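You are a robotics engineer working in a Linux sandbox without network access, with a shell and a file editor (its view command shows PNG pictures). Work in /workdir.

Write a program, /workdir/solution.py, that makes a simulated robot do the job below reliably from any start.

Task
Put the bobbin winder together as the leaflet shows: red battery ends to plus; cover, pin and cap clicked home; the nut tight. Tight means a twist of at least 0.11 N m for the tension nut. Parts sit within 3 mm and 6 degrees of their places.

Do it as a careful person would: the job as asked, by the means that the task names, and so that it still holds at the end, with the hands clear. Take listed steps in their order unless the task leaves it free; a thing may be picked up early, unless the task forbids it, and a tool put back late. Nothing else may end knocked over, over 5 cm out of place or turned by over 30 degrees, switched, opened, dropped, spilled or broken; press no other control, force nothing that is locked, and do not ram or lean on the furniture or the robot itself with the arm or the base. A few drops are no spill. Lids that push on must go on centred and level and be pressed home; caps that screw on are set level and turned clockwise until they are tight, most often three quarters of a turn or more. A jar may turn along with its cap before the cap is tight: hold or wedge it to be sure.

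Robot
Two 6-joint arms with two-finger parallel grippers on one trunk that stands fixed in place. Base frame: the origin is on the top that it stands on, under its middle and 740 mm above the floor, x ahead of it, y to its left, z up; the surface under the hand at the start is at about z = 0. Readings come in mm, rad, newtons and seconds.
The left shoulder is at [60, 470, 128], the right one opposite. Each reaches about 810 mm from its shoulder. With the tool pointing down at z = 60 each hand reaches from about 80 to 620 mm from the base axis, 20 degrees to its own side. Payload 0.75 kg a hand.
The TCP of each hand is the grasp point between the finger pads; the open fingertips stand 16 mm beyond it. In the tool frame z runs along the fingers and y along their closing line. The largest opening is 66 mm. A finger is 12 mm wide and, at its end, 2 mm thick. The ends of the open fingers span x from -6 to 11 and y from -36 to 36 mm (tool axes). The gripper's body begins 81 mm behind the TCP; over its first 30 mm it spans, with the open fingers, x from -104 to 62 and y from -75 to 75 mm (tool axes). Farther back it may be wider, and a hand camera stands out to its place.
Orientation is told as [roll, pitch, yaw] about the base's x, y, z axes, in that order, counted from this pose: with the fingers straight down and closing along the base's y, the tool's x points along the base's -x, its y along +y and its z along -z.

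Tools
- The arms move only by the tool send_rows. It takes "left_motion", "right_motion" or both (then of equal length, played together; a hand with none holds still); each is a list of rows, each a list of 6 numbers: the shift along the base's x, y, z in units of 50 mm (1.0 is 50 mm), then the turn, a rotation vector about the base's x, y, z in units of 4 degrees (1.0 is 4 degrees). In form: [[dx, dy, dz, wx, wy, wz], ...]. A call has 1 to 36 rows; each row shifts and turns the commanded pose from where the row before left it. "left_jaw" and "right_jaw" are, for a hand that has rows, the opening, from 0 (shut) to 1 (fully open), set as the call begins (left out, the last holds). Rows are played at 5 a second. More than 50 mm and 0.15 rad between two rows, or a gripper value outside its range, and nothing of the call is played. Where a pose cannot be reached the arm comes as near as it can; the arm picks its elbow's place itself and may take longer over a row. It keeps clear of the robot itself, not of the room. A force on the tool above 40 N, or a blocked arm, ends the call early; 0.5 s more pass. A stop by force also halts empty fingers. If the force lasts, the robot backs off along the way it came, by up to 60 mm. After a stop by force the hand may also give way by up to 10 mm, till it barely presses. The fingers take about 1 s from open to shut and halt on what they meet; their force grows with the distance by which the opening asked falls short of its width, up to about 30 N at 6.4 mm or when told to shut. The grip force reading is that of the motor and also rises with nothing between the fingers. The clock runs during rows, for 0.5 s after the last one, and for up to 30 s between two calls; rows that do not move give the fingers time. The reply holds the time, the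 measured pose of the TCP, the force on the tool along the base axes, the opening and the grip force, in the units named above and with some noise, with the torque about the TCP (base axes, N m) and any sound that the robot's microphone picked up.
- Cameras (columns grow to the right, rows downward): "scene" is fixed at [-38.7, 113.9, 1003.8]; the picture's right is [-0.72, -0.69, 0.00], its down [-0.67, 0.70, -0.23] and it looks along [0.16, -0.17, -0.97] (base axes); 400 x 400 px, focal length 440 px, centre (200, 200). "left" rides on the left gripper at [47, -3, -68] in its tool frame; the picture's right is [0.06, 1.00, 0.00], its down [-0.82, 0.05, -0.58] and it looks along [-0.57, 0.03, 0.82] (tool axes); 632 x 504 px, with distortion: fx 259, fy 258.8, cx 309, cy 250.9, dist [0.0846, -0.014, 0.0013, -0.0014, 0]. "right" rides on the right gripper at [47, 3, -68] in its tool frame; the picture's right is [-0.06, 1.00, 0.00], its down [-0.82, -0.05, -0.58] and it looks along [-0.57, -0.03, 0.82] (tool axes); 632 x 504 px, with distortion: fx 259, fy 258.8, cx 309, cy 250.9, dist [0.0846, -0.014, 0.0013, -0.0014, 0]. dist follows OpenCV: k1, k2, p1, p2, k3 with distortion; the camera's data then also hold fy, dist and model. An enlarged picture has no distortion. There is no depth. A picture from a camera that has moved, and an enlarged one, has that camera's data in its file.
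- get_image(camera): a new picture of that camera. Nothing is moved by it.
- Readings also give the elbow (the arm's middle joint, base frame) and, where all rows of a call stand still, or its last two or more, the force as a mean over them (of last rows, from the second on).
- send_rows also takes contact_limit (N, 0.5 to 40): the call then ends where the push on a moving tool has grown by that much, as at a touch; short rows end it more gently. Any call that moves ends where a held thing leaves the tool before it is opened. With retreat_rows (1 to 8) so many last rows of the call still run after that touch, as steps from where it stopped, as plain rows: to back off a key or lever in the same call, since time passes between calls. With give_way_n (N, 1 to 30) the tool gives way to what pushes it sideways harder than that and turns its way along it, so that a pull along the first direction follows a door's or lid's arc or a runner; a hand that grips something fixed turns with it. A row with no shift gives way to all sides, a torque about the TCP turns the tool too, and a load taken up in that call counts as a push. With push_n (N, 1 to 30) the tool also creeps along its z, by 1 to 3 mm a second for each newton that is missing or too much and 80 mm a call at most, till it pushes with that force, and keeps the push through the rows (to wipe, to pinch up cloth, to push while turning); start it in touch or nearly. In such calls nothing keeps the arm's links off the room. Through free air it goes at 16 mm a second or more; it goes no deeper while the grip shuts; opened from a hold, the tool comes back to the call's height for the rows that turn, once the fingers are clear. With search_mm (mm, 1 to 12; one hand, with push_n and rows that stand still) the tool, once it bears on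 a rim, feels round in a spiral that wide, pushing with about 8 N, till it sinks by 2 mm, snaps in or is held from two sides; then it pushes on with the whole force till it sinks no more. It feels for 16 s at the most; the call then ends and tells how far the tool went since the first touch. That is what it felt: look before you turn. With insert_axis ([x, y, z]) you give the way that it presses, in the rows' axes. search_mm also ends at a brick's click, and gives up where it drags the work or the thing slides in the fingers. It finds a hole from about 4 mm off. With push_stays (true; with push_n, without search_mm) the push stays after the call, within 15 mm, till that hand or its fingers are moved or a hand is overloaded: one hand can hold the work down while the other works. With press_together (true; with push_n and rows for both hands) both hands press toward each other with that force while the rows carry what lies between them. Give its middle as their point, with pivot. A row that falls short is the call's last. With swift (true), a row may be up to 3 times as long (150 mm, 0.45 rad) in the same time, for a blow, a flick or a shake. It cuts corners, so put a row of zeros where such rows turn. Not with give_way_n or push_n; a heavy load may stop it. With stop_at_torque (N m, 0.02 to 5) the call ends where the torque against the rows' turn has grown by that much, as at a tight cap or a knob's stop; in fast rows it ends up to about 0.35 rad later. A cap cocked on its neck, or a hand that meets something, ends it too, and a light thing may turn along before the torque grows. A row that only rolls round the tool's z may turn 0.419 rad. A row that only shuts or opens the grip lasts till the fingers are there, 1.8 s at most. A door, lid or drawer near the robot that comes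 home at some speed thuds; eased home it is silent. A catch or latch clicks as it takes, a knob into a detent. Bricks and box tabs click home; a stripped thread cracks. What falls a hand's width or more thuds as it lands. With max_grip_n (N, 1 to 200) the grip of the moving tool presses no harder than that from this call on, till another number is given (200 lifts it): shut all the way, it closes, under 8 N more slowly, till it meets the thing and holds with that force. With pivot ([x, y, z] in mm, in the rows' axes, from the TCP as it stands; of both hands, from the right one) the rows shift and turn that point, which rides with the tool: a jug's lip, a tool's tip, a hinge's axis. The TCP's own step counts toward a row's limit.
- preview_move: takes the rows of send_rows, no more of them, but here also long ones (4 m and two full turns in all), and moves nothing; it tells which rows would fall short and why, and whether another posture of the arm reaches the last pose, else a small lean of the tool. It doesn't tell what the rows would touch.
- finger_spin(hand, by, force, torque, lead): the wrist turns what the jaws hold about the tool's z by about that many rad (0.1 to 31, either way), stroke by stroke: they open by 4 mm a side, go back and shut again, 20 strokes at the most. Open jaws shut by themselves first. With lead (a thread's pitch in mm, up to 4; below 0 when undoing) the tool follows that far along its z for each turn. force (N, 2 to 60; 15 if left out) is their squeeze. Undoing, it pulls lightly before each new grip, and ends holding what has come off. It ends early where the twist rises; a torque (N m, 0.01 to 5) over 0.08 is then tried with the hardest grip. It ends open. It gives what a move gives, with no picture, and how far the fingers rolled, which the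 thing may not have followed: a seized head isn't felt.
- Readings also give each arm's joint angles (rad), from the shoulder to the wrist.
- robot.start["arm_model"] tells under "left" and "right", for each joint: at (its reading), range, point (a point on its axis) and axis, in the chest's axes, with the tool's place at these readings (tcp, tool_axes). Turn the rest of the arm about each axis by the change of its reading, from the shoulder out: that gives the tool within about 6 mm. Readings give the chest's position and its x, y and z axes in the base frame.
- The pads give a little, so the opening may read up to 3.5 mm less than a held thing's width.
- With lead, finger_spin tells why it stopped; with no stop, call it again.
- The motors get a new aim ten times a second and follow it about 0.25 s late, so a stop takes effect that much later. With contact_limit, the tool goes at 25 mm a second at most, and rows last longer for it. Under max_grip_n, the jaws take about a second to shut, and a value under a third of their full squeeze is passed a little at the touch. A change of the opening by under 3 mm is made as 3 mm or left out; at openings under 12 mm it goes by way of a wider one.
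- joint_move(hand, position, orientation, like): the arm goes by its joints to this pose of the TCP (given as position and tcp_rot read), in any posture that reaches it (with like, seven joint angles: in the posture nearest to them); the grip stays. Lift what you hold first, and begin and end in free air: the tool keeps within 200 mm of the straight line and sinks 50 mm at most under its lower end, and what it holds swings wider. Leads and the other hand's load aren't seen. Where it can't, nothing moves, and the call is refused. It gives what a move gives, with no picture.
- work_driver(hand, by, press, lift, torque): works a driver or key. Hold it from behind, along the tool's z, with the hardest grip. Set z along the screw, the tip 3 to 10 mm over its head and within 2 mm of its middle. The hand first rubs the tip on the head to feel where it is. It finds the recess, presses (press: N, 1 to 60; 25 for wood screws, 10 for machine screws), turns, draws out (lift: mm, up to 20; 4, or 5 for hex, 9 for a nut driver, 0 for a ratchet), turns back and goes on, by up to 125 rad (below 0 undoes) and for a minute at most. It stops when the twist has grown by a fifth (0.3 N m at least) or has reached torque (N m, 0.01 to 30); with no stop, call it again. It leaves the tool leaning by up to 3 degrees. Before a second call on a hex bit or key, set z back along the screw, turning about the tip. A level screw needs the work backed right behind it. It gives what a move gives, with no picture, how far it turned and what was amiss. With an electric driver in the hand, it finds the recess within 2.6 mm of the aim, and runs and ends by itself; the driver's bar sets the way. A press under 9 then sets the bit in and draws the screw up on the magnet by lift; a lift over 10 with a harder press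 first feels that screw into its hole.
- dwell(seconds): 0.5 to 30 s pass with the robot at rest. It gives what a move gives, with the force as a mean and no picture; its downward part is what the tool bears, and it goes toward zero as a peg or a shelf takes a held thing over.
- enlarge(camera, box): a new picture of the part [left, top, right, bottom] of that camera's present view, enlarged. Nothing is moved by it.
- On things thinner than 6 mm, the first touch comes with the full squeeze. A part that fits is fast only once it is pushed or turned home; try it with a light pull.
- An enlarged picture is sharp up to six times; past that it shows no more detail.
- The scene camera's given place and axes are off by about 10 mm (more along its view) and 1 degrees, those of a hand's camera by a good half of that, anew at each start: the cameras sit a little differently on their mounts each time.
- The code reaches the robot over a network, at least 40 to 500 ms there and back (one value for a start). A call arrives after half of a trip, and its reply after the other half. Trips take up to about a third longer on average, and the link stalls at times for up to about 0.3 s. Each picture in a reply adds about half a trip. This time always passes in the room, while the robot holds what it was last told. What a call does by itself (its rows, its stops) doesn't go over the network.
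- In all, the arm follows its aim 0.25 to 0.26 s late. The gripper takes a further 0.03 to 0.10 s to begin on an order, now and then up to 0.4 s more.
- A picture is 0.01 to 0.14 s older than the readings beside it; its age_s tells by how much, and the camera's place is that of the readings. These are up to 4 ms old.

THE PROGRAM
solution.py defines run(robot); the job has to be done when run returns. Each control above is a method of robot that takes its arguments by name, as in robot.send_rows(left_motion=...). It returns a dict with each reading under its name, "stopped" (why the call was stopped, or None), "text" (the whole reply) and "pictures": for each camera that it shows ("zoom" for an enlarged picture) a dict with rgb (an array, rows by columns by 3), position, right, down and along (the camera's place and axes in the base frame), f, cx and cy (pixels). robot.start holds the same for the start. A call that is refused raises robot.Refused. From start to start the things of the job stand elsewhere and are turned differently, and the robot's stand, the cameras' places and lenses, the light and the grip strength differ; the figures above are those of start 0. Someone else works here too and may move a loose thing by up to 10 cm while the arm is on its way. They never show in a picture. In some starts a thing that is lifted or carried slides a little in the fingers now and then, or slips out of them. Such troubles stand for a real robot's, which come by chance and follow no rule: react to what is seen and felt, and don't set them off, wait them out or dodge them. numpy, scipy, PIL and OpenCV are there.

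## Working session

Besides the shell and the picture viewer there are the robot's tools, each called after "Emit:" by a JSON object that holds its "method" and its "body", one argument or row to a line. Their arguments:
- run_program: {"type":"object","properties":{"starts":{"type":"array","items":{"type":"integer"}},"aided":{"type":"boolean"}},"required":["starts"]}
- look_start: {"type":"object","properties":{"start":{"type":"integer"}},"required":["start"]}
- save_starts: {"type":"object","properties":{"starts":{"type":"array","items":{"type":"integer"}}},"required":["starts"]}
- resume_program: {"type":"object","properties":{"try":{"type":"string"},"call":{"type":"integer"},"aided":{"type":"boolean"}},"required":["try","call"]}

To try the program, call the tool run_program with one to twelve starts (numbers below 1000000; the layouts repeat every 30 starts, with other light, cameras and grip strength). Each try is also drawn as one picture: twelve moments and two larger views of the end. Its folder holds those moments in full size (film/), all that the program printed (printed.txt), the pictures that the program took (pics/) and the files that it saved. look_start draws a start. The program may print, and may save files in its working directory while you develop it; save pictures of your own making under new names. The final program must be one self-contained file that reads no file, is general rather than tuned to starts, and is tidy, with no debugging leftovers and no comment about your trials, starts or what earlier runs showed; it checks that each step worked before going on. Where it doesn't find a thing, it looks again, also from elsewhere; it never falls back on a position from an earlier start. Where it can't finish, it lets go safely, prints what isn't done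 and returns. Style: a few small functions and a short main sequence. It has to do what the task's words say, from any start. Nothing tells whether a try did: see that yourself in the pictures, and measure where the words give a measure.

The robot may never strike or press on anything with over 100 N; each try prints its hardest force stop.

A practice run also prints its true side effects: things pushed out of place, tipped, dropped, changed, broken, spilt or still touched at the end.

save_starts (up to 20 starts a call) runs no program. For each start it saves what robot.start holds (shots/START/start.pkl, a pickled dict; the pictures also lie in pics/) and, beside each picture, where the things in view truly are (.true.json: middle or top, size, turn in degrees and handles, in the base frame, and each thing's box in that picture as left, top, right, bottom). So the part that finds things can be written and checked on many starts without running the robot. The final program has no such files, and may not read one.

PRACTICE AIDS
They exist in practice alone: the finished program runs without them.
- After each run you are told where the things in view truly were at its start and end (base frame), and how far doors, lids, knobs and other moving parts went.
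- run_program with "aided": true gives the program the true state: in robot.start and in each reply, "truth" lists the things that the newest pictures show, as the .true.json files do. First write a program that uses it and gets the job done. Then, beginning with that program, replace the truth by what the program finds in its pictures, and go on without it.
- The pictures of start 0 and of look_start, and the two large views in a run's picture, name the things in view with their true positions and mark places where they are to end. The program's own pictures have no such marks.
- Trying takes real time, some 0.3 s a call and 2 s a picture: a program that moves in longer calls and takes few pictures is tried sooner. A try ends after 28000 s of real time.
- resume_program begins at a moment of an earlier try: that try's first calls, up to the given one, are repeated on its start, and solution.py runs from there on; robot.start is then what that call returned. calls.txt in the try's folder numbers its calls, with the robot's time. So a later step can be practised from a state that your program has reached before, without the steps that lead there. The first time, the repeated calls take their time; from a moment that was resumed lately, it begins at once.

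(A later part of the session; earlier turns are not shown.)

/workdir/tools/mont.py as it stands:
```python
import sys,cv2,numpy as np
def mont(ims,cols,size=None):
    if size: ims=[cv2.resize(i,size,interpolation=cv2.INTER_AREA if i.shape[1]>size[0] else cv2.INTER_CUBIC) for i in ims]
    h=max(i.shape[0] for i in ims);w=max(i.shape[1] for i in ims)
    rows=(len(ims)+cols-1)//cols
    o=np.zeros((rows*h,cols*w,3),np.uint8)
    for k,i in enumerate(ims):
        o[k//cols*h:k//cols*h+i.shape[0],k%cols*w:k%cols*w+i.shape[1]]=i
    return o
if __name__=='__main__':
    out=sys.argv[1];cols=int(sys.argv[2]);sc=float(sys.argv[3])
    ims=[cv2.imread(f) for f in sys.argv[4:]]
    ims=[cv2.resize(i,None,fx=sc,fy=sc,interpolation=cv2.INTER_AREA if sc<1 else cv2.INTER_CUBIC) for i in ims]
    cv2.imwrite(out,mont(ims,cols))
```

```bash
cd /workdir && grep -n "lower l (-0.5,0.5,33.8\|lower l (-0.2,0.4,34.4" runs/032_start70/log.txt | cut -c200-420; echo; awk '/^install spring/{p=1} p{print} /^install nut/{p=0}' runs/032_start71/log.txt | cut -c1-200| grep -v "width\|roll" | head -50; grep -c . runs/032_start71/log.txt; sed -n 20,50p runs/032_start71/log.txt | cut -c1-160; python tools/mont.py /tmp/m.png 3 0.7 runs/032_start67/f071.jpg runs/032_start67/f074.jpg $(grep -l . /dev/null; grep "measure_post" runs/032_start67/log.txt | head -2 | sed 's/.*\[\([0-9]*\)\].*/runs\/032_start67\/f\1.jpg/'); grep measure_post runs/032_start67/log.txt | head -4
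```

```text
0.4,4.1|2) (0.4,0.4,1.5|2) (0.1,0.1,-0.8|2) (0.3,0.2,-2.3|6) (0.6,-0.2,-2.4|8) (0.8,-0.5,-3.7|8)
-0.2,4.7|2) (0.1,0.0,1.3|3) (0.0,0.1,-0.5|2) (0.3,-0.2,-3.4|2) (0.4,-0.4,-4.1|10)

install spring  t=1233 cpu=133 call=748
  [094] measure s nut q=0.08 s=1.0 at (293.4,-237.8,8) tilt 1.9 d=(1.1,-3.5,0,-1.8,0.6,0)
search_small scene [('nut', None)] t=1243 cpu=136 call=772
  [095] measure r nut q=0.04 s=1.0 at (294.5,-235.3,8) tilt 0.3 d=(-1.3,-2,0,0.3,0.1,0)
  [096] measure r nut q=0.13 s=0.9 at (422.5,-224.6,0) tilt 8.3 d=(2.5,0,0,0.8,-9.2,0)
search_small right [('nut', None)] t=1260 cpu=138 call=791
search_small right [('nut', None)] t=1275 cpu=140 call=801
search_small right [('nut', None)] t=1290 cpu=140 call=810
search_small right [('nut', None)] t=1298 cpu=142 call=821
  [097] measure l nut q=0.11 s=1.0 at (296.7,-239.2,8.1) tilt 6.9 d=(2.8,-0.3,0.1,-0.1,-6.9,0)
search_small left [('nut', None)] t=1314 cpu=145 call=845
search_small left [('nut', None)] t=1332 cpu=146 call=857
search_small left [('nut', None)] t=1344 cpu=148 call=870
search_small left [('nut', None)] t=1360 cpu=148 call=877
  [098] measure s nut q=0.08 s=1.0 at (293.4,-237.8,8) tilt 2.0 d=(1.1,-3.5,0,-1.9,0.6,0)
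search_small scene [('nut', None)] t=1366 cpu=151 call=900
-- advance nut call 900 t=1366
SETBACK not found: nut
Trying again: not found: nut.
  [099] measure s nut q=0.08 s=1.0 at (293.4,-237.9,8) tilt 1.9 d=(1.1,-3.5,0,-1.9,0.6,0)
  [100] measure s bobbin q=0.96 s=1.0 at (302.8,-286.7,14) tilt 0.0 d=(0.7,0.3,0,0,0,0)
search_small scene [('nut', None), ('bobbin', [303.0, -287.0, 14.0])] t=1366 cpu=154 call=922
  [101] measure r nut q=0.04 s=1.0 at (294,-235.2,8) tilt 0.2 d=(-1.4,-2.6,0,-0.2,0.2,0)
  [102] measure r nut q=0.68 s=1.0 at (251.5,-204.1,8.1) tilt 4.0 d=(-0.5,-0.1,0.1,1.2,2.5,0)
search_small right [('nut', [252.0, -204.0, 8.0])] t=1397 cpu=156 call=941
-- advance nut call 943 t=1412
take relay right nut 1.9 lean 4 t=1412 cpu=158
  [103] measure r nut q=0.71 s=1.0 at (251.2,-203,8.4) tilt 4.9 d=(-0.4,1.1,0.3,-0.2,1.8,0)
    lower r (0.5,-0.1,14.6|3) (0.3,-0.0,2.9|2) (0.3,0.2,0.9|3)
-- advance nut call 952 t=1428
  [104] measure_held r nut q=0.85 s=1.0 at (314.6,-0.1,40.7) tilt 0.1 d=(0.1,0,1.3,0,0.1,0)
    lower r (0.4,-0.2,12.3|3) (-0.1,-0.5,3.8|2) (0.1,-0.1,1.6|7)
set_down right  t=1446 cpu=159 call=961
-- advance nut call 961 t=1446
take fit left nut 1.9 lean 0 t=1446 cpu=159
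  [105] measure l nut q=0.56 s=1.0 at (315.7,0.3,0.1) tilt 2.9 d=(0.9,1.4,0.1,-2.4,-1.6,0)
    lower l (0.5,0.0,14.0|2) (0.6,0.2,2.4|2) (0.6,-0.1,0.3|2)
-- advance nut call 972 t=1468
  [106] measure_held l nut q=0.79 s=1.0 at (250.8,112.5,125.6) tilt 0.4 d=(0.2,0.1,1.9,0.1,0.2,0)
  [107] measure_body l  q=0.92 s=0.2 at (218.2,122.4,0.8) tilt 0.2 d=(-0.2,-0.2,0.5,-0.1,0,-0.1)
  [108] measure_post l  q=0.74 s=1.0 at (250.8,111.8,84.9) tilt 0.2 d=(-0.2,-0.2,0,0,0,0)
    lower l (1.0,-0.7,19.3|3) (0.5,0.3,15.7|3) (0.5,0.2,15.1|3) (0.4,0.3,14.2|3) (0.3,-0.0,12.5|2) (0.5,0.2,10.6|2) (0.3,0.1,10.0|3) (0.5,0.0,6.6|2) (1.0,0.0,6.1|14)
    ! l 1570 1017 ['stopped in row 15 (left hand): the torque grew by the amount asked; the commanded pose is now the measured one']
SETBACK the left arm was stopped
  [109] measure_body l  q=0.87 s=0.2 at (217.5,123.6,0.2) tilt 0.2 d=(1.1,0.9,-0.6,-0.1,0,0.3)
  [110] measure l nut q=0.76 s=1.0 at (250.3,114.3,68.4) tilt 6.5 d=(-0.1,0.8,0,6.1,2.5,0)
install nut  t=1588 cpu=162 call=1032
339
  [016] measure s first battery q=0.93 s=1.0 at (221.2,-103.9,8) tilt 0.0 d=(-0.2,0.2,0,0,0,0)
  [017] measure s second battery q=0.88 s=1.0 at (166.3,-110.3,8) tilt 0.0 d=(-0.2,0,0,0,0,0)
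  [018] measure s cover q=0.40 s=1.0 at (199.2,-248.7,8) tilt 0.0 d=(1,-8.3,0,0,0,19.7)
  [019] measure s pin q=0.80 s=0.8 at (367.4,-279.2,8) tilt 0.0 d=(0.7,0.3,0,0,0,0)
  [020] measure s rest q=0.96 s=1.0 at (352.4,-144.3,15) tilt 0.0 d=(0,0.9,0,0,0,0)
  [021] measure s cap q=0.09 s=1.0 at (338.7,-83.7,14.7) tilt 6.7 d=(3.2,-5.7,-0.3,0.5,-6.7,0)
  [022] measure s first disc q=0.81 s=1.0 at (279.9,-87.2,16) tilt 0.0 d=(-0.1,0.5,0,0,0,0)
  [023] measure s second disc q=0.80 s=1.0 at (285.7,-137,16) tilt 0.0 d=(0.1,0.5,0,0,0,0)
  [024] measure s spring q=0.14 s=1.0 at (284.9,-184.5,8) tilt 0.0 d=(-2.8,-5.7,0,0,0,0)
  [025] measure s nut q=0.22 s=1.0 at (291.4,-240.9,8) tilt 2.2 d=(3.9,-5.8,0,1.9,1.2,0)
  [026] measure s bobbin q=0.99 s=1.0 at (303,-286.5,14) tilt 0.0 d=(0.6,0.5,0,0,0,0)
  [027] measure s spool q=0.81 s=1.0 at (340.1,-203.5,8) tilt 0.0 d=(0.1,0.1,0,0,0,0)
  [028] measure s cap q=0.90 s=1.0 at (378.3,-25.8,6.9) tilt 21.4 d=(0,0.2,0.3,0.2,0.6,0)
  [029] measure s cover q=0.63 s=1.0 at (186.1,-222.4,8) tilt 0.0 d=(-0.6,0,0,0,0,0.1)
  [030] measure s spring q=0.80 s=1.0 at (289,-242,8) tilt 0.0 d=(-0.5,0,0,0,0,0)
  [031] measure s nut q=0.19 s=0.9 at (140.9,-186.6,8) tilt 4.0 d=(1.4,-0.9,0,-0.7,-2.7,0)
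search_small scene [('first battery', [221.0, -104.0, 8.0]), ('second battery', [166.0, -110.0, 8.0]), ('cover', [186.0, -222.0, 8.0]), ('pin', [367.0, -279.0, 
  [032] measure r nut q=0.12 s=1.0 at (291.4,-241.4,8) tilt 2.4 d=(4.4,-5.8,0,2.3,-0.3,0)
search_small right [('nut', None)] t=183 cpu=65 call=107
search_small right [('nut', None)] t=197 cpu=66 call=117
search_small right [('nut', None)] t=212 cpu=67 call=126
search_small right [('nut', None)] t=221 cpu=68 call=137
  [033] measure l nut q=0.19 s=1.0 at (295.8,-239.7,8) tilt 5.8 d=(3.2,-1.3,0,2.5,-5.2,0)
search_small left [('nut', None)] t=236 cpu=71 call=161
search_small left [('nut', None)] t=254 cpu=73 call=173
search_small left [('nut', None)] t=266 cpu=74 call=186
search_small left [('nut', None)] t=283 cpu=75 call=193
  [034] measure s nut q=0.22 s=1.0 at (291.2,-241.1,8) tilt 1.1 d=(4.1,-6.1,0,0.7,0.9,0)
search_small scene [('nut', None)] t=289 cpu=77 call=216
-- advance first battery call 216 t=289
take fit left first battery 4.5 lean 10 t=289 cpu=78
  [061] measure_post l  q=0.88 s=1.0 at (203.2,267,134) tilt 0.2 d=(-0.4,0.5,0,0.1,-0.1,0)
  [066] measure_post l  q=0.83 s=1.0 at (206.3,266.4,134) tilt 0.2 d=(0.2,3.6,0,0,0,0)
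  [071] measure_post l  q=0.61 s=1.0 at (200.6,267.5,134.3) tilt 0.2 d=(-0.3,-2.3,0,0,0,0)
  [074] measure_post l  q=0.62 s=1.0 at (204.7,265.3,134.4) tilt 0.2 d=(1.1,1.8,0,0,0,0)
```

View /tmp/m.png

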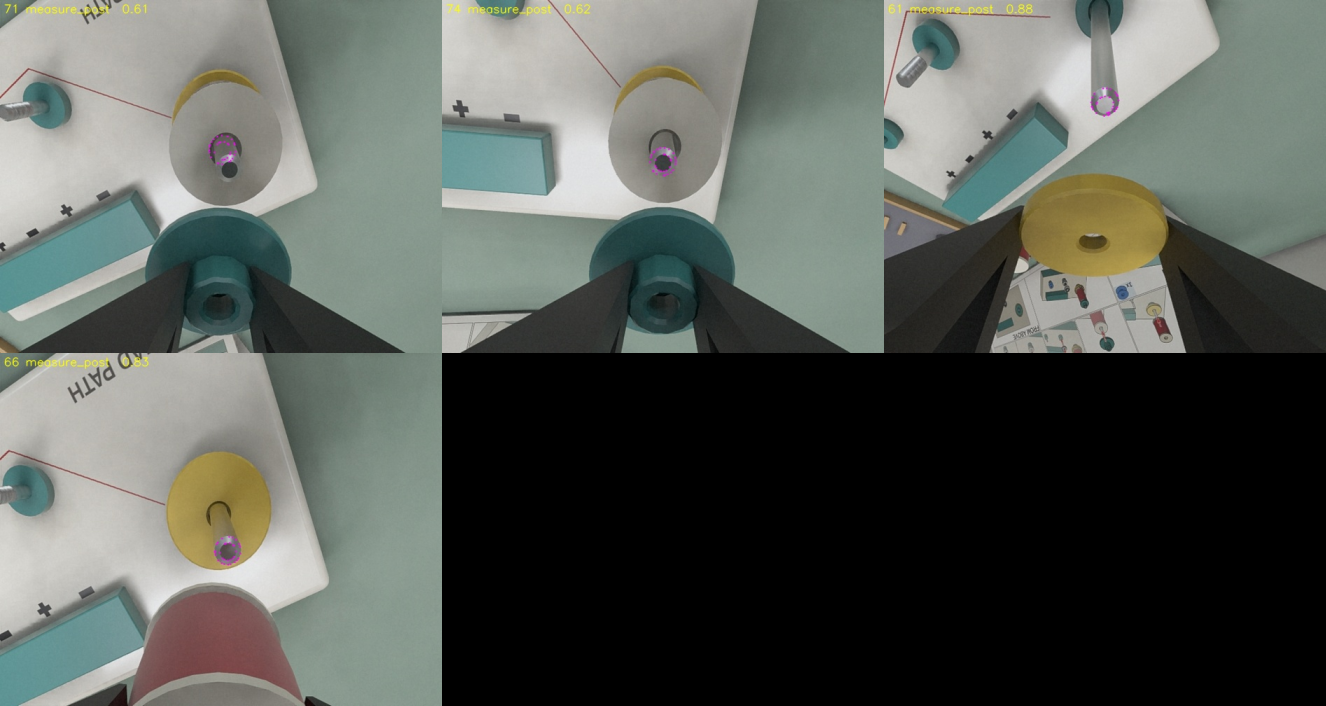

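```bash
cd /workdir; ls; ls src tools; wc -l src/*.py; cat src/10_geometry.py src/20_things.py
```

```text
__pycache__
dev
pics
runs
shots
solution.py
src
start0
tools
view
src:
10_geometry.py
20_things.py
30_vision.py
40_arm.py
50_bench.py
60_look.py
70_plan.py
80_handle.py
90_main.py
dev_common.py
dev_full.py
dev_t1.py
dev_t2.py
dev_t3.py
dev_t4.py

tools:
build.sh
lay.py
mont.py
off.py
off2.py
off3.py
probes.py
stat.py
sub.py
tab.py
  141 src/10_geometry.py
   99 src/20_things.py
  212 src/30_vision.py
  215 src/40_arm.py
  122 src/50_bench.py
  306 src/60_look.py
  180 src/70_plan.py
  294 src/80_handle.py
   84 src/90_main.py
  146 src/dev_common.py
    8 src/dev_full.py
   20 src/dev_t1.py
   13 src/dev_t2.py
   14 src/dev_t3.py
   18 src/dev_t4.py
 1872 total
"""Puts the bobbin winder together.

The left arm does the fitting; the right arm passes it the parts that lie out of its reach.
Things are found and measured by fitting the outlines of convex models to the hand cameras'
pictures. Lengths are in mm and angles in rad, and poses are 4 x 4 matrices in the base frame.
"""
import itertools
from collections import namedtuple
from contextlib import suppress
from functools import cached_property, lru_cache

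import cv2
import numpy as np
from numpy.linalg import inv, norm
from scipy.optimize import least_squares
from scipy.spatial import ConvexHull
from scipy.spatial.transform import Rotation

DEG = np.pi / 180


class Setback(Exception):
    """A step did not work out."""


# ---------------------------------------------------------------- geometry

def shift(x=0, y=0, z=0):
    pose = np.eye(4)
    pose[:3, 3] = x, y, z
    return pose


def turn(x=0, y=0, z=0):
    pose = np.eye(4)
    pose[:3, :3] = cv2.Rodrigues(np.array([x, y, z], float))[0]
    return pose


def twist(six):
    """The pose made of a shift and a rotation vector."""
    return shift(*six[:3]) @ turn(*six[3:])


def change(start, end):
    """The shift and the rotation vector that lead from one pose to another."""
    spin = Rotation.from_matrix(end[:3, :3] @ start[:3, :3].T).as_rotvec()
    return np.r_[end[:3, 3] - start[:3, 3], spin]


def apply(pose, points):
    return np.asarray(points) @ pose[:3, :3].T + pose[:3, 3]


def yaw_of(pose):
    return np.arctan2(pose[1, 0], pose[0, 0])


def unit(vectors):
    return vectors / (norm(vectors, axis=-1, keepdims=True) + 1e-12)


def distance(points, point):
    ways = points - point
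    return np.sqrt(np.einsum("ij,ij->i", ways, ways))


def grid(*axes):
    return np.stack(np.meshgrid(*axes, indexing="ij"), -1).reshape(-1, len(axes))


def span(reach, step):
    return np.arange(-(reach // step), reach // step + 1) * step


def square(reach, step):
    return grid(span(reach, step), span(reach, step), [0.0])


def levelled(pose, height=0):
    return shift(*pose[:2, 3], height) @ turn(z=yaw_of(pose))


class Piece:
    """A convex piece of one colour; with no colour it only hides things and stands in the way."""

    def __init__(self, colour, corners):
        self.colour, self.corners = colour, np.array(corners, float)
        hull = ConvexHull(self.corners)
        self.planes, self.triangles = hull.equations, hull.simplices
        self.walls = np.unique(hull.equations.round(6), axis=0)
        self.middle = self.corners.mean(0)
        self.radius = norm(self.corners - self.middle, axis=1).max()
        face, k = np.nonzero(hull.neighbors > np.arange(len(hull.simplices))[:, None])
        self.edge_faces = np.c_[face, hull.neighbors[face, k]]
        self.edge_ends = np.c_[hull.simplices[face, (k + 1) % 3], hull.simplices[face, (k + 2) % 3]]

    def moved(self, pose):
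        return Piece(self.colour, apply(pose, self.corners))

    def gap(self, points):
        return (points @ self.walls[:, :3].T + self.walls[:, 3]).max(1)

    def hit(self, eye, points):
        """Where the rays from eye (0) to points (1) enter the piece; infinite where they miss."""
        entry, rays = np.full(len(points), np.inf), points - eye
        near = norm(np.cross(rays, self.middle - eye), axis=1) < self.radius * norm(rays, axis=1)
        if near.any():
            slope = rays[near] @ self.walls[:, :3].T + 1e-12
            cross = -(self.walls[:, :3] @ eye + self.walls[:, 3]) / slope
            first = np.where(slope < 0, cross, 0).max(1)
            entry[near] = np.where(first < np.where(slope > 0, cross, np.inf).min(1), first, np.inf)
        return entry

    @cached_property
    def cloud(self):
        """Points spread over the surface."""
        step, points = np.clip(self.radius / 18, 2, 9), []
        for a, b, c in self.corners[self.triangles]:
            n = int(max(norm(a - b), norm(b - c), norm(c - a)) / step * 1.5) + 2
            u = grid(*[np.linspace(0, 1, n)] * 2)
            points.append(a + u[u.sum(1) < 1.001] @ np.array([b - a, c - a]))
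        points = np.vstack(points)
        return points[np.unique(np.round(points / step), axis=0, return_index=True)[1]]


def lathe(colour, profile, x=0, y=0):
    """A round piece with a profile of (radius, height) points."""
    around = np.arange(32) * np.pi / 16
    return Piece(colour, [(x + r * np.cos(a), y + r * np.sin(a), z) for r, z in profile for a in around])


def drum(colour, radius, bottom, top, x=0, y=0, bevel=0):
    profile = [(radius - bevel, bottom), (radius, bottom + bevel), (radius, top - bevel), (radius - bevel, top)]
    return lathe(colour, sorted(set(profile)), x, y)


def box(colour, middle, size, bevel=0):
    rounding = unit(grid(*[(0, 1)] * 3)[1:])
    return Piece(colour, [np.add(middle, side * (np.divide(size, 2) - bevel + bevel * way))
                          for side in grid(*[(-1, 1)] * 3) for way in rounding])


# ---------------------------------------------------------------- the things and their places

DECK, TRAY_FLOOR = 36, 8
SOCKET, STUD, SPINDLE = (-80, 10), (-5, -34), (75, -34)
# The posts that parts are threaded on: the radius, the bevel, and how far the top may be off its place.
POSTS = {SOCKET: (3.7, 1.4, 5.3), STUD: (3, 1, 1.3), SPINDLE: (3, 1.2, 1.3)}
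DOWN = turn(y=np.pi)


def bore(radius, z, colour="black"):
    return drum(colour, radius, z, z + 0.02)


def body_model():
    model = [box("white", (0, 0, DECK / 2), (240, 140, DECK), 4),
             drum("teal", 11, DECK, 50, *SOCKET), drum("teal", 10, DECK, 46, *STUD), drum("teal", 9, DECK, 46, *SPINDLE),
             lathe("metal", [(3, 46), (3, 82.5), (2, 84)], *STUD), lathe("metal", [(3, 46), (3, 60.5), (2, 62)], *SPINDLE)]
    model += [box("black", (40 + x, 36 + y, DECK + 3.5), (5.8, 2.9, 7)) for x in (-47, -8.8, 8.8, 47) for y in (-9.15, 9.15)]
    model += [box("metal", (40 + x, 36, DECK + 6), (4, 14, 12)) for x in (-55.8, 0, 55.8)]
    for x in (0, -55.8):
        model += [box("black", (x + 54.6, 16.1, DECK), (8.1, 3.5, 0.1)),
                  box("black", (x + 80.7, 13.8, DECK), (7.8, 2.7, 0.1)), box("black", (x + 80.7, 13.8, DECK), (2.7, 7.8, 0.1))]
    return model


def tray_model():
    model = [box(None, (0, 0, 3.95), (279, 259, 7.9)), drum("wood", 10.5, TRAY_FLOOR, 25, 100, 90)]
    for side in (-1, 1):
        model += [box("wood", (0, side * 128, 10), (280, 4, 4)), box("wood", (0, side * 130, 4), (280, 0.1, 8)),
                  box("wood", (side * 138, 0, 10), (4, 260, 4)), box("wood", (side * 140, 0, 4), (0.1, 260, 8))]
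        model += [box("wood", (-90, y + side * 9, 9.5), (30, 4.8, 3)) for y in (-35, -90)]
    model += [drum("wood", 2.5, TRAY_FLOOR, 14, x, 25) for x in (0, 50)]
    model += [drum(None, 8, TRAY_FLOOR, 14, x, y) for x, y in ((-100, 90), (-35, 90), (-100, 25), (-50, 25), (100, 25))]
    return model + [drum(None, 3, 14, 22, x, y) for x, y in ((-100, 90), (-35, 90), (-100, 25), (-50, 25), (100, 25))]


def leaflet_model():
    sheet = [(x, y + back, z) for x in (-210, 210) for y, z in ((-96, 0), (52, 265)) for back in (0, 2)]
    return [Piece("white", sheet), Piece(None, [(x, y, z) for x in (-190, 190) for y, z in ((-85, 0), (94, 0), (45, 235))])]


class Thing:
    """Something on the table. Its frame has the origin in the middle of its underside.

    A part is gripped across its width at the height bite, the fingertips going depth beyond that.
    """

    def __init__(self, name, model, width=0, bite=0, depth=0, symmetry="round", squeeze=25):
        self.name, self.model, self.symmetry = name, model, symmetry
        self.width, self.bite, self.depth, self.squeeze = width, bite, depth, squeeze
        self.corners = np.vstack([piece.corners for piece in model])
        self.height = self.corners[:, 2].max()
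        self.pose = self.seat = None
        self.missed, self.aside = [], False

    @cached_property
    def cloud(self):
        return np.vstack([piece.cloud for piece in self.model])

    def width_in(self, hold):
        """The width between the fingers; a battery may also be held by its ends."""
        return np.ptp(self.corners[:, 0]) + 1 if self.symmetry == "roll" and abs(hold[0, 1]) > 0.7 else self.width


def make_things():
    along_x = shift(z=7) @ turn(y=np.pi / 2)
    battery = [drum("black", 7, -25, 8).moved(along_x), drum("red", 7, 8, 24).moved(along_x)]
    disc = [lathe("metal", [(11.3, 0), (12.65, 2), (11.3, 4)]), bore(11.3, 4, "metal"), bore(4.1, 4.02, "metal")]
    spool = [drum("red", 17.8, 2.3, 53.7), drum("metal", 19, 0, 2.3), drum("metal", 19, 53.7, 56), bore(5.2, 56, "metal")]
    things = [
        Thing("body", body_model(), symmetry=None), Thing("tray", tray_model(), symmetry=None),
        Thing("leaflet", leaflet_model(), symmetry=None),
        Thing("first battery", battery, 14, 7, 3.5, "roll"), Thing("second battery", battery, 14, 7, 3.5, "roll"),
        Thing("cover", [box("teal", (0, 0, 9.5), (123, 28.6, 19), 0.5)], 28.6, 13, 7, "half"),
        Thing("pin", [drum("metal", 3.7, 0, 98, bevel=1.4), bore(2.3, 98, "metal")], 7.4, 80, 10),
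        Thing("rest", [drum("yellow", 23, 0, 7, bevel=0.8), bore(5.3, 7, "metal")], 46, 3.5, 5),
        Thing("spool", spool, 37, 46, 10),
        Thing("cap", [drum("teal", 20, 0, 4, bevel=0.6), drum("teal", 8.7, 4, 16, bevel=0.6), bore(4.1, 16)], 17.4, 11, 5),
        Thing("first disc", disc, 25, 2, 4), Thing("second disc", disc, 25, 2, 4),
        Thing("spring", [drum("metal", 6.2, 0, 14, bevel=0.5), bore(4.8, 14, "metal")], 12.6, 8, 5, squeeze=15),
        Thing("nut", [drum("black", 13.1, 5, 15, bevel=0.5), drum(None, 9.5, 0, 5), bore(3.9, 15, "metal")], 26.6, 10, 5),
        Thing("bobbin", [drum("blue", 12.7, 0, 1), drum(None, 6, 1, 10), drum("blue", 12.7, 10, 11), bore(3.8, 11)], 25.2, 5.5, 7)]
    return {thing.name: thing for thing in things}


TRAY_PLACES = {"first battery": (-90, -35, 8), "second battery": (-90, -90, 8), "cover": (50, -65, 8),
               "pin": (100, 90, 8), "rest": (-35, 90, 15), "cap": (-100, 90, 15), "first disc": (-100, 25, 16),
               "second disc": (-50, 25, 16), "spring": (0, 25, 8), "nut": (50, 25, 8), "bobbin": (100, 25, 14)}

# In the leaflet's order: the part's place on the body, how far above it the part meets the rim of its seat,
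# and how far above it the part may stop before it is fastened or let go.
SEATS = {"first battery": ((12, 36, DECK), 12, 3), "second battery": ((68, 36, DECK), 12, 3),
         "cover": ((40, 36, DECK), 14, 3.5), "pin": ((*SOCKET, DECK), 14, 10), "rest": ((*SOCKET, 50), 84, 3.5),
         "spool": ((*SOCKET, 57), 77, 4), "cap": ((*SOCKET, 113), 21, 4), "first disc": ((*STUD, 46), 38, 3.5),
         "second disc": ((*STUD, 50), 34, 12), "spring": ((*STUD, 54), 30, 4), "nut": ((*STUD, 68), 16, 9),
         "bobbin": ((*SPINDLE, 46), 16, 3.5)}
CLICKED, SCREWED = ("cover", "pin", "cap"), ("nut",)
```

```bash
cd /workdir; cat src/30_vision.py src/40_arm.py
```

```text
# ---------------------------------------------------------------- fitting models to pictures

# Weights on log red, green and blue that tell a colour from what lies behind it; metal may be lighter or darker.
TINTS = {"teal": (-1, 0.5, 0.5), "yellow": (0.5, 0.5, -1), "red": (1, -0.5, -0.5), "blue": (-1, 0, 1),
         "wood": (1, 0, -1), "grey": (0.7, -1.4, 0.7), "black": (-0.2, -0.2, -0.2), "white": (0.6, 0, 0), "metal": (0, 0, 0)}


class View:
    """A picture with its lens; eye is the camera's pose, and screens are the (model, pose) that may hide things."""

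    def __init__(self, picture):
        self.rgb = cv2.GaussianBlur(np.asarray(picture["rgb"], np.float32), (0, 0), 0.6)
        self.size = np.array(self.rgb.shape[1::-1])
        self.focal = np.array([picture["f"], picture.get("fy", picture["f"])])
        self.centre = np.array([picture["cx"], picture["cy"]]) - 0.5
        self.distortion = picture.get("dist", [0] * 5)
        self.eye, self.screens = np.eye(4), []

    def project(self, points):
        local = (points - self.eye[:3, 3]) @ self.eye[:3, :3]
        x, y = np.moveaxis(np.clip(local[..., :2] / np.maximum(local[..., 2:], 1e-3), -1.6, 1.6), -1, 0)
        k1, k2, p1, p2, k3 = self.distortion
        r = x * x + y * y
        radial = 1 + r * (k1 + r * (k2 + r * k3))
        bent = [x * radial + 2 * p1 * x * y + p2 * (r + 2 * x * x), y * radial + 2 * p2 * x * y + p1 * (r + 2 * y * y)]
        return np.stack(bent, -1) * self.focal + self.centre

    def inside(self, pixels):
        return ((pixels > 3) & (pixels < self.size - 4)).all(-1)

    def sample(self, pixels):
        return cv2.remap(self.rgb, pixels.astype(np.float32), None, cv2.INTER_LINEAR, borderMode=cv2.BORDER_REPLICATE)

    def scale(self, point):
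        """Pixels to the mm at that point."""
        return self.focal[0] / norm(point - self.eye[:3, 3])

    def shows(self, points):
        shown = self.inside(self.project(points))
        for model, pose in self.screens:
            back = inv(pose)
            eye, local = apply(back, self.eye[:3, 3]), apply(back, points)
            for piece in model:
                shown &= piece.hit(eye, local) > 1 - 0.7 / norm(local - eye, axis=1)
        return shown


def silhouette(piece, eye, step):
    """Points along the outline of a piece, step rad apart as seen from eye, with their outward normals."""
    facing = piece.planes[:, :3] @ eye + piece.planes[:, 3] > 0
    rim = facing[piece.edge_faces[:, 0]] != facing[piece.edge_faces[:, 1]]
    if not rim.any():
        return np.zeros((0, 3)), np.zeros((0, 3))
    a, b = piece.corners[piece.edge_ends[rim].T]
    normals = np.cross(unit(a - eye), unit(b - eye))
    along = np.r_[0, np.cumsum(norm(normals, axis=1))]
    normals = unit(normals) * np.sign(((a - piece.middle) * normals).sum(1))[:, None]
    count = int(np.clip(along[-1] / step, 10, 300))
    at = (np.arange(count) + 0.5) / count * along[-1]
    k = np.searchsorted(along, at) - 1
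    return a[k] + (b - a)[k] * ((at - along[k]) / np.diff(along)[k])[:, None], normals[k]


def outline(view, model, pose, step=4):
    """Rows of point, normal (both in the model's frame) and tint along those outlines that the model leaves open."""
    eye, rows = apply(inv(pose), view.eye[:3, 3]), []
    for index, piece in enumerate(model):
        if piece.colour:
            points, normals = silhouette(piece, eye, step / view.focal[0])
            rows.append(np.c_[points, normals, np.tile([*TINTS[piece.colour], index], (len(points), 1))])
    rows = np.vstack(rows)
    beside, colours = rows[:, :3] + 0.3 * rows[:, 3:6], np.array([piece.colour for piece in model])[rows[:, 9].astype(int)]
    # A white wall seen at a grazing angle mirrors the table, so its foot does not show.
    shown = (colours != "white") | (rows[:, 2] > 6) | (np.abs(rows[:, 5]) > 0.27)
    for index, piece in enumerate(model):
        limit = np.where((colours == piece.colour) & (colours != "metal"), 1e9, 1 - 0.5 / norm(beside - eye, axis=1))
        shown &= (piece.hit(eye, beside) > limit) | (rows[:, 9] == index)
    return rows[shown, :9]


def across(view, rows, pose):
    """The outline's pixels and the outward directions there."""
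    points, normals = apply(pose, rows[:, :3]), rows[:, 3:6] @ pose[:3, :3].T
    pixels = view.project(points)
    tangent = view.project(points + 0.05 * unit(np.cross(normals, points - view.eye[:3, 3]))) - pixels
    out = unit(tangent[:, ::-1] * (-1, 1))
    return pixels, out * np.sign(((view.project(points + 0.05 * normals) - pixels) * out).sum(1))[:, None]


def contrast(inner, outer, tints):
    """How well pairs of colours fit the inside and the outside of an outline."""
    step = np.log((inner + 12) / (outer + 12))
    return np.where(tints.any(-1), (step * tints).sum(-1), 0.6 * np.abs(step.mean(-1)))


def find_edges(view, model, pose, reach):
    """For points of the outline: the best edge within reach pixels, its direction and its weight."""
    rows = outline(view, model, pose)
    rows = rows[view.shows(apply(pose, rows[:, :3] + 0.3 * rows[:, 3:6]))]
    if not len(rows):
        return None
    pixels, out = across(view, rows, pose)
    offsets = span(reach + 2, 0.5)
    colours = view.sample(pixels[:, None] + out[:, None] * offsets[:, None])
    slope, offsets = norm(colours[:, :-4] - colours[:, 4:], axis=2), offsets[3:-3]
    score = np.minimum(contrast(colours[:, 1:-5], colours[:, 5:-1], rows[:, None, 6:]), 0.25)
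    score *= (slope[:, 1:-1] >= slope[:, :-2]) & (slope[:, 1:-1] > slope[:, 2:])
    score *= np.exp(-0.5 * (offsets / reach) ** 2)
    k, best = np.arange(len(rows)), score.argmax(1)
    a, b, c = (slope[k, best + i] for i in range(3))
    found = offsets[best] + np.clip(0.25 * (a - c) / np.minimum(a - 2 * b + c, -1e-6), -0.5, 0.5)
    return rows[:, :3], pixels + out * found[:, None], out, np.clip((score[k, best] - 0.02) / 0.08, 0, 1)


def fit(views, model, guess, doubt, reaches=(10, 6, 4, 2, 2)):
    """Pulls the model onto the edges; doubt is how far guess may be off along and about the model's axes.

    Returns the pose, the share of the outline that lies on edges, and the fit's information matrix.
    """
    move, prior = np.zeros(6), np.diag(np.array(doubt, float) ** -2)
    for reach in reaches:
        found = [(view, *edges) for view in views if (edges := find_edges(view, model, guess @ twist(move), reach))]
        if sum(len(edges[1]) for edges in found) < 8:
            return guess, 0, prior

        def misses(six):
            pose = guess @ twist(six)
            return np.concatenate([((view.project(apply(pose, points)) - pixels) * out).sum(1)
                                   for view, points, pixels, out, _ in found])

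        weights = np.concatenate([edges[4] for edges in found])
        for tight in 0.5 * 0.6 ** np.arange(4):
            miss = misses(move)
            slopes = np.stack([(misses(move + d) - miss) / 1e-4 for d in np.eye(6) * 1e-4], 1)
            trust = weights / (1 + (miss / (reach * tight + 0.4)) ** 2) ** 2
            information = slopes.T @ (slopes * trust[:, None]) + prior
            move = move - np.linalg.solve(information, slopes.T @ (trust * miss) + prior @ move)
    near = np.abs(misses(move)) < max(1.2, 0.42 * views[-1].scale(guess[:3, 3]))
    return guess @ twist(move), (weights * near).mean(), information


def sweep(view, model, pose, shifts, gap, count=60):
    """Scores the model's outline, with colours taken gap mm to either side, at each shift from pose."""
    rows = outline(view, model, pose, max(2, min(12, 2 * view.scale(pose[:3, 3]))))
    rows = rows[np.linspace(0, len(rows) - 1, min(count, len(rows))).astype(int)]
    points, out = apply(pose, rows[:, :3]), across(view, rows, pose)[1] * max(1.2, gap * view.scale(pose[:3, 3]))
    pixels = view.project(points + shifts[:, None])
    score = contrast(view.sample(pixels - out), view.sample(pixels + out), rows[:, 6:])
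    return (np.clip(score, -0.2, 0.25) * view.inside(pixels)).mean(1)


def candidates(view, model, poses, shifts, count, apart=8):
    """The likeliest poses among those given, each moved by any of a grid of shifts."""
    step, found = norm((shifts[1] - shifts[0])[:2]), []
    for pose in poses:
        scores = sweep(view, model, pose, shifts, 0.7 * step)
        for _ in range(max(2, count // len(poses))):
            best = scores.argmax()
            found.append((scores[best], shift(*shifts[best]) @ pose))
            scores[norm(shifts - shifts[best], axis=1) < max(apart, 3 * step)] = -1
    return [pose for _, pose in sorted(found, key=lambda pair: -pair[0])[:count]]


def share_shown(view, model, pose):
    rows = outline(view, model, pose)
    return view.shows(apply(pose, rows[:, :3] + 0.3 * rows[:, 3:6])).mean()


def best_fit(view, model, guesses, doubt, reaches, pull=0):
    """The pose and the quality of the best fit from any of the guesses; each mm from the first guess costs pull."""
    def merit(pose, quality):
        return quality * share_shown(view, model, pose) - pull * norm((pose - guesses[0])[:3, 3])

    return max((fit([view], model, guess, doubt, reaches)[:2] for guess in guesses), key=lambda result: merit(*result))


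def told_camera(picture):
    pose = shift(*picture["position"])
    pose[:3, :3] = Rotation.from_matrix(np.c_[picture["right"], picture["down"], picture["along"]]).as_matrix()
    return pose


class Camera:
    """The fixed camera, and what the hands' cameras share with it."""

    held = None

    def __init__(self, robot, name):
        self.robot, self.name = robot, name
        self.plain = View(robot.start["pictures"][name])
        self.plain.eye = told_camera(robot.start["pictures"][name])

    def shoot(self, points):
        """A new picture, enlarged around these points if there are any."""
        if points is None:
            return self.robot.get_image(camera=self.name)["pictures"][self.name]
        pixels, size = self.plain.project(points), self.plain.size
        part = max((np.ptp(pixels, axis=0) / size).max(), self.plain.scale(points.mean(0)) / 4.5)
        half = size * np.clip(part, 1 / 6, 1) / 2
        middle = np.clip((pixels.min(0) + pixels.max(0)) / 2, half, size - half)
        corners = np.r_[middle - half, middle + half].round().astype(int).tolist()
        return self.robot.enlarge(camera=self.name, box=corners)["pictures"]["zoom"]

    def sees(self, points):
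        return self.plain.inside(self.plain.project(points)).any()

    def picture(self, points=None):
        view = View(self.shoot(points))
        view.eye = self.plain.eye
        return view


# ---------------------------------------------------------------- the arms

UPPER_ARM, FOREARM, HAND = np.array([59.55, 0, 300]), 300, 199.8
PAD_X, TIP_Z, OPEN, ROOM = 2.5, 16, 66, 9
RIGHT_WALL = -545
LOWEST, HIGHEST = np.array([-60 * DEG, -1.2, 0.45, -2, 0.2, -3]), np.array([76.6 * DEG, 1.18, 2.95, 2, 2.15, 3])
SPARE = np.array([0.014, 0.05, 0.17, 0.1, 0.08, 0.1])
STIFFNESS = np.array([100, 120, 300, 45, 70, 40])
# Joint friction: how far the command leads a sliding joint, and a lead under which it only creeps.
LAG, CREEP = np.array([2, 0, 7, 3, 3.5, 1.5]) / 1000, np.array([2.4, 0, 5, 4, 5, 4]) / 1000


def fingertips(width):
    return grid((-2.6, 7.6), (-width / 2, width / 2), [TIP_Z])


def finger_model(width, colour="black", slack=0):
    tip = [(-2.6 - slack, 0.1 - slack, TIP_Z + slack), (7.6 + slack, 0.1 - slack, TIP_Z + slack),
           (-2.6 - slack, 1.6 + slack, TIP_Z + slack), (7.6 + slack, 1.6 + slack, TIP_Z + slack)]
    neck = [(-10.3 - slack, 2 - slack, -10), (12 + slack, 2 - slack, -10), (-8, 15.1 + slack, -10), (11.7 + slack, 15.1 + slack, -10)]
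    root = [(-30, 3, -81), (25, 3, -81), (-25, 48, -81), (25, 48, -81)]
    return [Piece(shade, [(x, side * (width / 2 + y), z) for x, y, z in corners])
            for side in (-1, 1) for shade, corners in ((colour, tip + neck), (None, neck + root))]


@lru_cache(None)
def hand_model(width):
    return finger_model(width, None, 0.5) + [box(None, (-21, 0, -115), (166, 150, 68)), box(None, (0, 0, -195), (90, 90, 92))]


class Arm(Camera):
    """An arm with its hand and camera. Joint angles are as read; poses are true ones, by the calibration."""

    def __init__(self, robot, name):
        super().__init__(robot, name)
        self.side = 1 if name == "left" else -1
        self.shoulder = np.array([60, 470 * self.side, 128])
        self.errors = np.zeros(12)
        self.held, self.grip, self.tries = None, None, 0
        self.heard, self.mount, eye = "", np.eye(4), self.plain.eye
        self.read(robot.start)
        self.aim = self.joints
        self.mount = self.told_mount = inv(self.pose) @ eye

    def links(self, q):
        """The poses of the elbow, the wrist and the tool."""
        elbow = shift(*self.shoulder) @ turn(z=q[0]) @ turn(y=q[1]) @ shift(*UPPER_ARM) @ turn(y=q[2])
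        wrist = elbow @ shift(z=FOREARM) @ turn(z=q[3]) @ turn(y=q[4]) @ turn(z=q[5])
        return elbow, wrist, wrist @ shift(z=HAND)

    def angles(self, tool):
        x, y, z = tool[:3, 3] - HAND * tool[:3, 2] - self.shoulder
        upper, crook = norm(UPPER_ARM), np.arctan2(UPPER_ARM[0], UPPER_ARM[2])
        bend = np.arccos(np.clip((x * x + y * y + z * z - upper ** 2 - FOREARM ** 2) / (2 * upper * FOREARM), -1, 1))
        lean = np.arctan2(np.hypot(x, y), z) - np.arctan2(FOREARM * np.sin(bend), upper + FOREARM * np.cos(bend))
        w = (turn(z=np.arctan2(y, x)) @ turn(y=lean + bend)).T @ tool
        return np.array([np.arctan2(y, x), lean - crook, bend + crook, np.arctan2(w[1, 2], w[0, 2]),
                         np.arccos(np.clip(w[2, 2], -1, 1)), np.arctan2(w[2, 1], -w[2, 0])])

    def true_pose(self, q):
        return self.links(q + self.errors[:6])[2] @ twist(self.errors[6:])

    def solve(self, pose, spare=0):
        """The joint angles for a pose; None where the arm cannot take it with a share of SPARE left over."""
        q = self.angles(pose @ inv(twist(self.errors[6:]))) - self.errors[:6]
        inward = q * (-self.side, 1, 1, 1, 1, 1)
        in_range = ((LOWEST + spare * SPARE < inward) & (inward < HIGHEST - spare * SPARE)).all()
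        return q if in_range and self.elbow_room(q) > -5 else None

    def elbow_room(self, q):
        """The gap between the elbow and the wall on the robot's right."""
        return self.shoulder[1] + np.sin(q[0]) * (UPPER_ARM @ (np.cos(q[1]), 0, np.sin(q[1]))) - 50 - RIGHT_WALL

    def read(self, reply):
        self.reply = reply
        tool = shift(*reply[self.name + "_position"])
        tool[:3, :3] = Rotation.from_euler("xyz", reply[self.name + "_tcp_rot"]).as_matrix()
        self.joints = self.angles(tool @ DOWN)
        self.width, self.load = reply[self.name + "_width"], reply[self.name + "_force"][2]
        self.torque = -np.dot(reply[self.name + "_wrist_torque"], (tool @ DOWN)[:3, 2])
        self.plain.eye = self.pose @ self.mount
        self.heard += "".join(line for line in reply["text"].splitlines() if line.startswith("heard"))

    @property
    def pose(self):
        return self.true_pose(self.joints)

    def friction(self, q):
        """The command's offset that bears the arm's weight, and the leads that slide and creep each joint."""
        reach = norm(self.links(q)[1][:2, 3] - self.shoulder[:2])
        band = np.eye(6)[1] * (0.0065 + 2.5e-5 * reach)
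        return np.array([0, -4.7e-5 * reach, -0.0065, 0, 0.0005, 0]), LAG + band, CREEP + 0.6 * band

    def leading(self, q, motion):
        weight, lag, _ = self.friction(q)
        return q + weight + lag * np.clip(motion / 0.004, -1, 1)

    def send(self, aims, opening=None, **options):
        """Commands these joint angles, a row each."""
        rows = []
        for a, b in zip([self.aim, *aims], aims):
            step = change(self.links(a)[2], self.links(b)[2])
            count = int(max(norm(step[:3]) / 45, norm(step[3:]) / (0.41 if (a[:5] == b[:5]).all() else 0.14))) + 1
            rows += [(step / count / np.repeat([50, 4 * DEG], 3)).tolist()] * count
        if opening is not None:
            options[self.name + "_jaw"] = float(np.clip(opening / OPEN, 0, 1))
        for first in range(0, len(rows), 36):
            try:
                self.read(self.robot.send_rows(**{self.name + "_motion": rows[first:first + 36]}, **options))
            except self.robot.Refused as refusal:
                raise Setback(f"the {self.name} arm refused a move ({refusal})") from refusal
            if self.reply["stopped"] or "short" in self.reply["text"]:
                self.aim = self.joints
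                raise Setback(f"the {self.name} arm was stopped")
        self.aim = aims[-1]

    def follow(self, path, opening=None, **options):
        """Takes the joints along a path, the command leading each by its friction."""
        aims = [self.leading(q, (q - before) * len(path)) for before, q in zip([self.joints, *path], path)]
        self.send(aims + aims[-1:], opening, **options)

    def line(self, start, goal, step):
        """The joint path of a straight move, or None."""
        move = change(start, goal)
        count = int(max(norm(move[:3]) / step, norm(move[3:]) / 0.08)) + 1
        path = [self.solve(shift(*start[:3, 3] + part[:3]) @ turn(*part[3:]) @ shift(*-start[:3, 3]) @ start)
                for part in np.linspace(0, move, count + 1)[1:]]
        return None if any(q is None for q in path) else path

    def move(self, goal, step=8, opening=None, **options):
        path = self.line(self.pose, goal, step)
        if path is None:
            raise Setback(f"the {self.name} arm cannot go straight there")
        self.follow(path, opening, **options)

    def rise(self, height):
        """Goes straight up by that much, or as far as the arm can."""
        for share in 1, 0.8, 0.6, 0.4, 0.2:
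            if path := self.line(self.pose, shift(z=share * height) @ self.pose, 5):
                return self.follow(path)

    def rest(self, rows=1, opening=None, **options):
        """Holds still with no push, while the jaws move."""
        self.send([self.joints + self.friction(self.joints)[0]] * rows, opening, **options)

    def settle(self, goal, point, within=0.4):
        """Brings a point of the tool to where it is at goal, sliding joints that are far off and creeping the others."""
        target = self.solve(goal)
        for _ in range(0 if target is None else 8):
            off = change(self.pose @ shift(*point), goal @ shift(*point))
            if norm(off[:2]) < within and abs(off[2]) < 2 and norm(off[3:]) < 0.015:
                break
            miss = target - self.joints
            weight, lag, creep = self.friction(self.joints)
            lead = np.where(np.abs(miss) > 0.004, miss + lag * np.sign(miss), creep * np.clip(miss / 0.001, -1, 1))
            self.send([self.joints + weight + lead] * 5)

    def lower(self, goal, point, stops, free=np.inf, force=7):
        """Goes down toward goal, pausing at the heights in stops, till something bears the hand; tells if it did.

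        Above the height free it steers so that a point of the tool comes straight down.
        """
        height, steer, idle = change(goal, self.pose)[2], np.zeros(2), self.load
        for stop, limit in np.broadcast(stops, force):
            if stop > min(height, change(goal, self.pose)[2]) - 0.5:
                continue
            path = self.line(shift(*steer, height) @ goal, shift(*steer, stop) @ goal, 2.01)
            if path is None:
                raise Setback(f"the {self.name} arm cannot go straight down there")
            motion = self.angles(shift(z=stop - 12) @ goal) - self.angles(shift(z=stop) @ goal)
            self.send([self.leading(q, motion) for q in path])
            height, off = stop, change(goal @ shift(*point), self.pose @ shift(*point))
            if stop > free:
                steer, idle = np.clip(steer - 0.7 * off[:2], -2.5, 2.5), self.load
            elif self.load - idle > limit:
                return True
        return False

    def press(self, goal, point, force):
        """Pushes straight down above goal, ever harder up to force or till a catch is heard."""
        for push in np.arange(7, force + 1, 3):
            if self.heard or self.load > force + 2:
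                break
            level = shift(z=change(goal, self.pose)[2] - 0.5) @ goal
            q = self.angles(level @ inv(twist(self.errors[6:]))) - self.errors[:6]
            sink = [(apply(self.true_pose(q) - self.true_pose(q + d), point))[2] / 0.1 for d in np.eye(6) * 1e-4]
            aim = self.leading(q, self.angles(shift(z=-12) @ level) - self.angles(level)) + push * np.array(sink) / STIFFNESS
            self.send(list(np.linspace(self.aim, aim, 4)[1:]) + [aim])

    def roll(self, angle, pace=0.4, **options):
        """Turns the last joint alone to that angle, by pace a row; tells if it got there."""
        count = int(abs(angle - self.aim[5]) / pace) + 1
        try:
            self.send([np.r_[self.aim[:5], a] for a in np.linspace(self.aim[5], angle, count + 1)[1:]], **options)
        except Setback:
            return False
        return True

    def anchor(self):
        """The robot's commanded pose drifts from the one reckoned here; a joint move sets it anew."""
        tool = self.links(self.aim)[2]
        with suppress(self.robot.Refused):
            self.read(self.robot.joint_move(
                hand=self.name, position=tool[:3, 3].tolist(), like=self.reply[self.name + "_joint angles"],
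                orientation=Rotation.from_matrix((tool @ DOWN)[:3, :3]).as_euler("xyz").tolist()))

    def picture(self, points=None):
        picture = self.shoot(points)
        view = View(picture)
        self.joints = view.joints = self.angles(told_camera(picture) @ inv(self.told_mount))
        view.eye = self.pose @ self.mount
        view.screens = [(hand_model(round(self.width))[:4], self.pose)]
        return view
```

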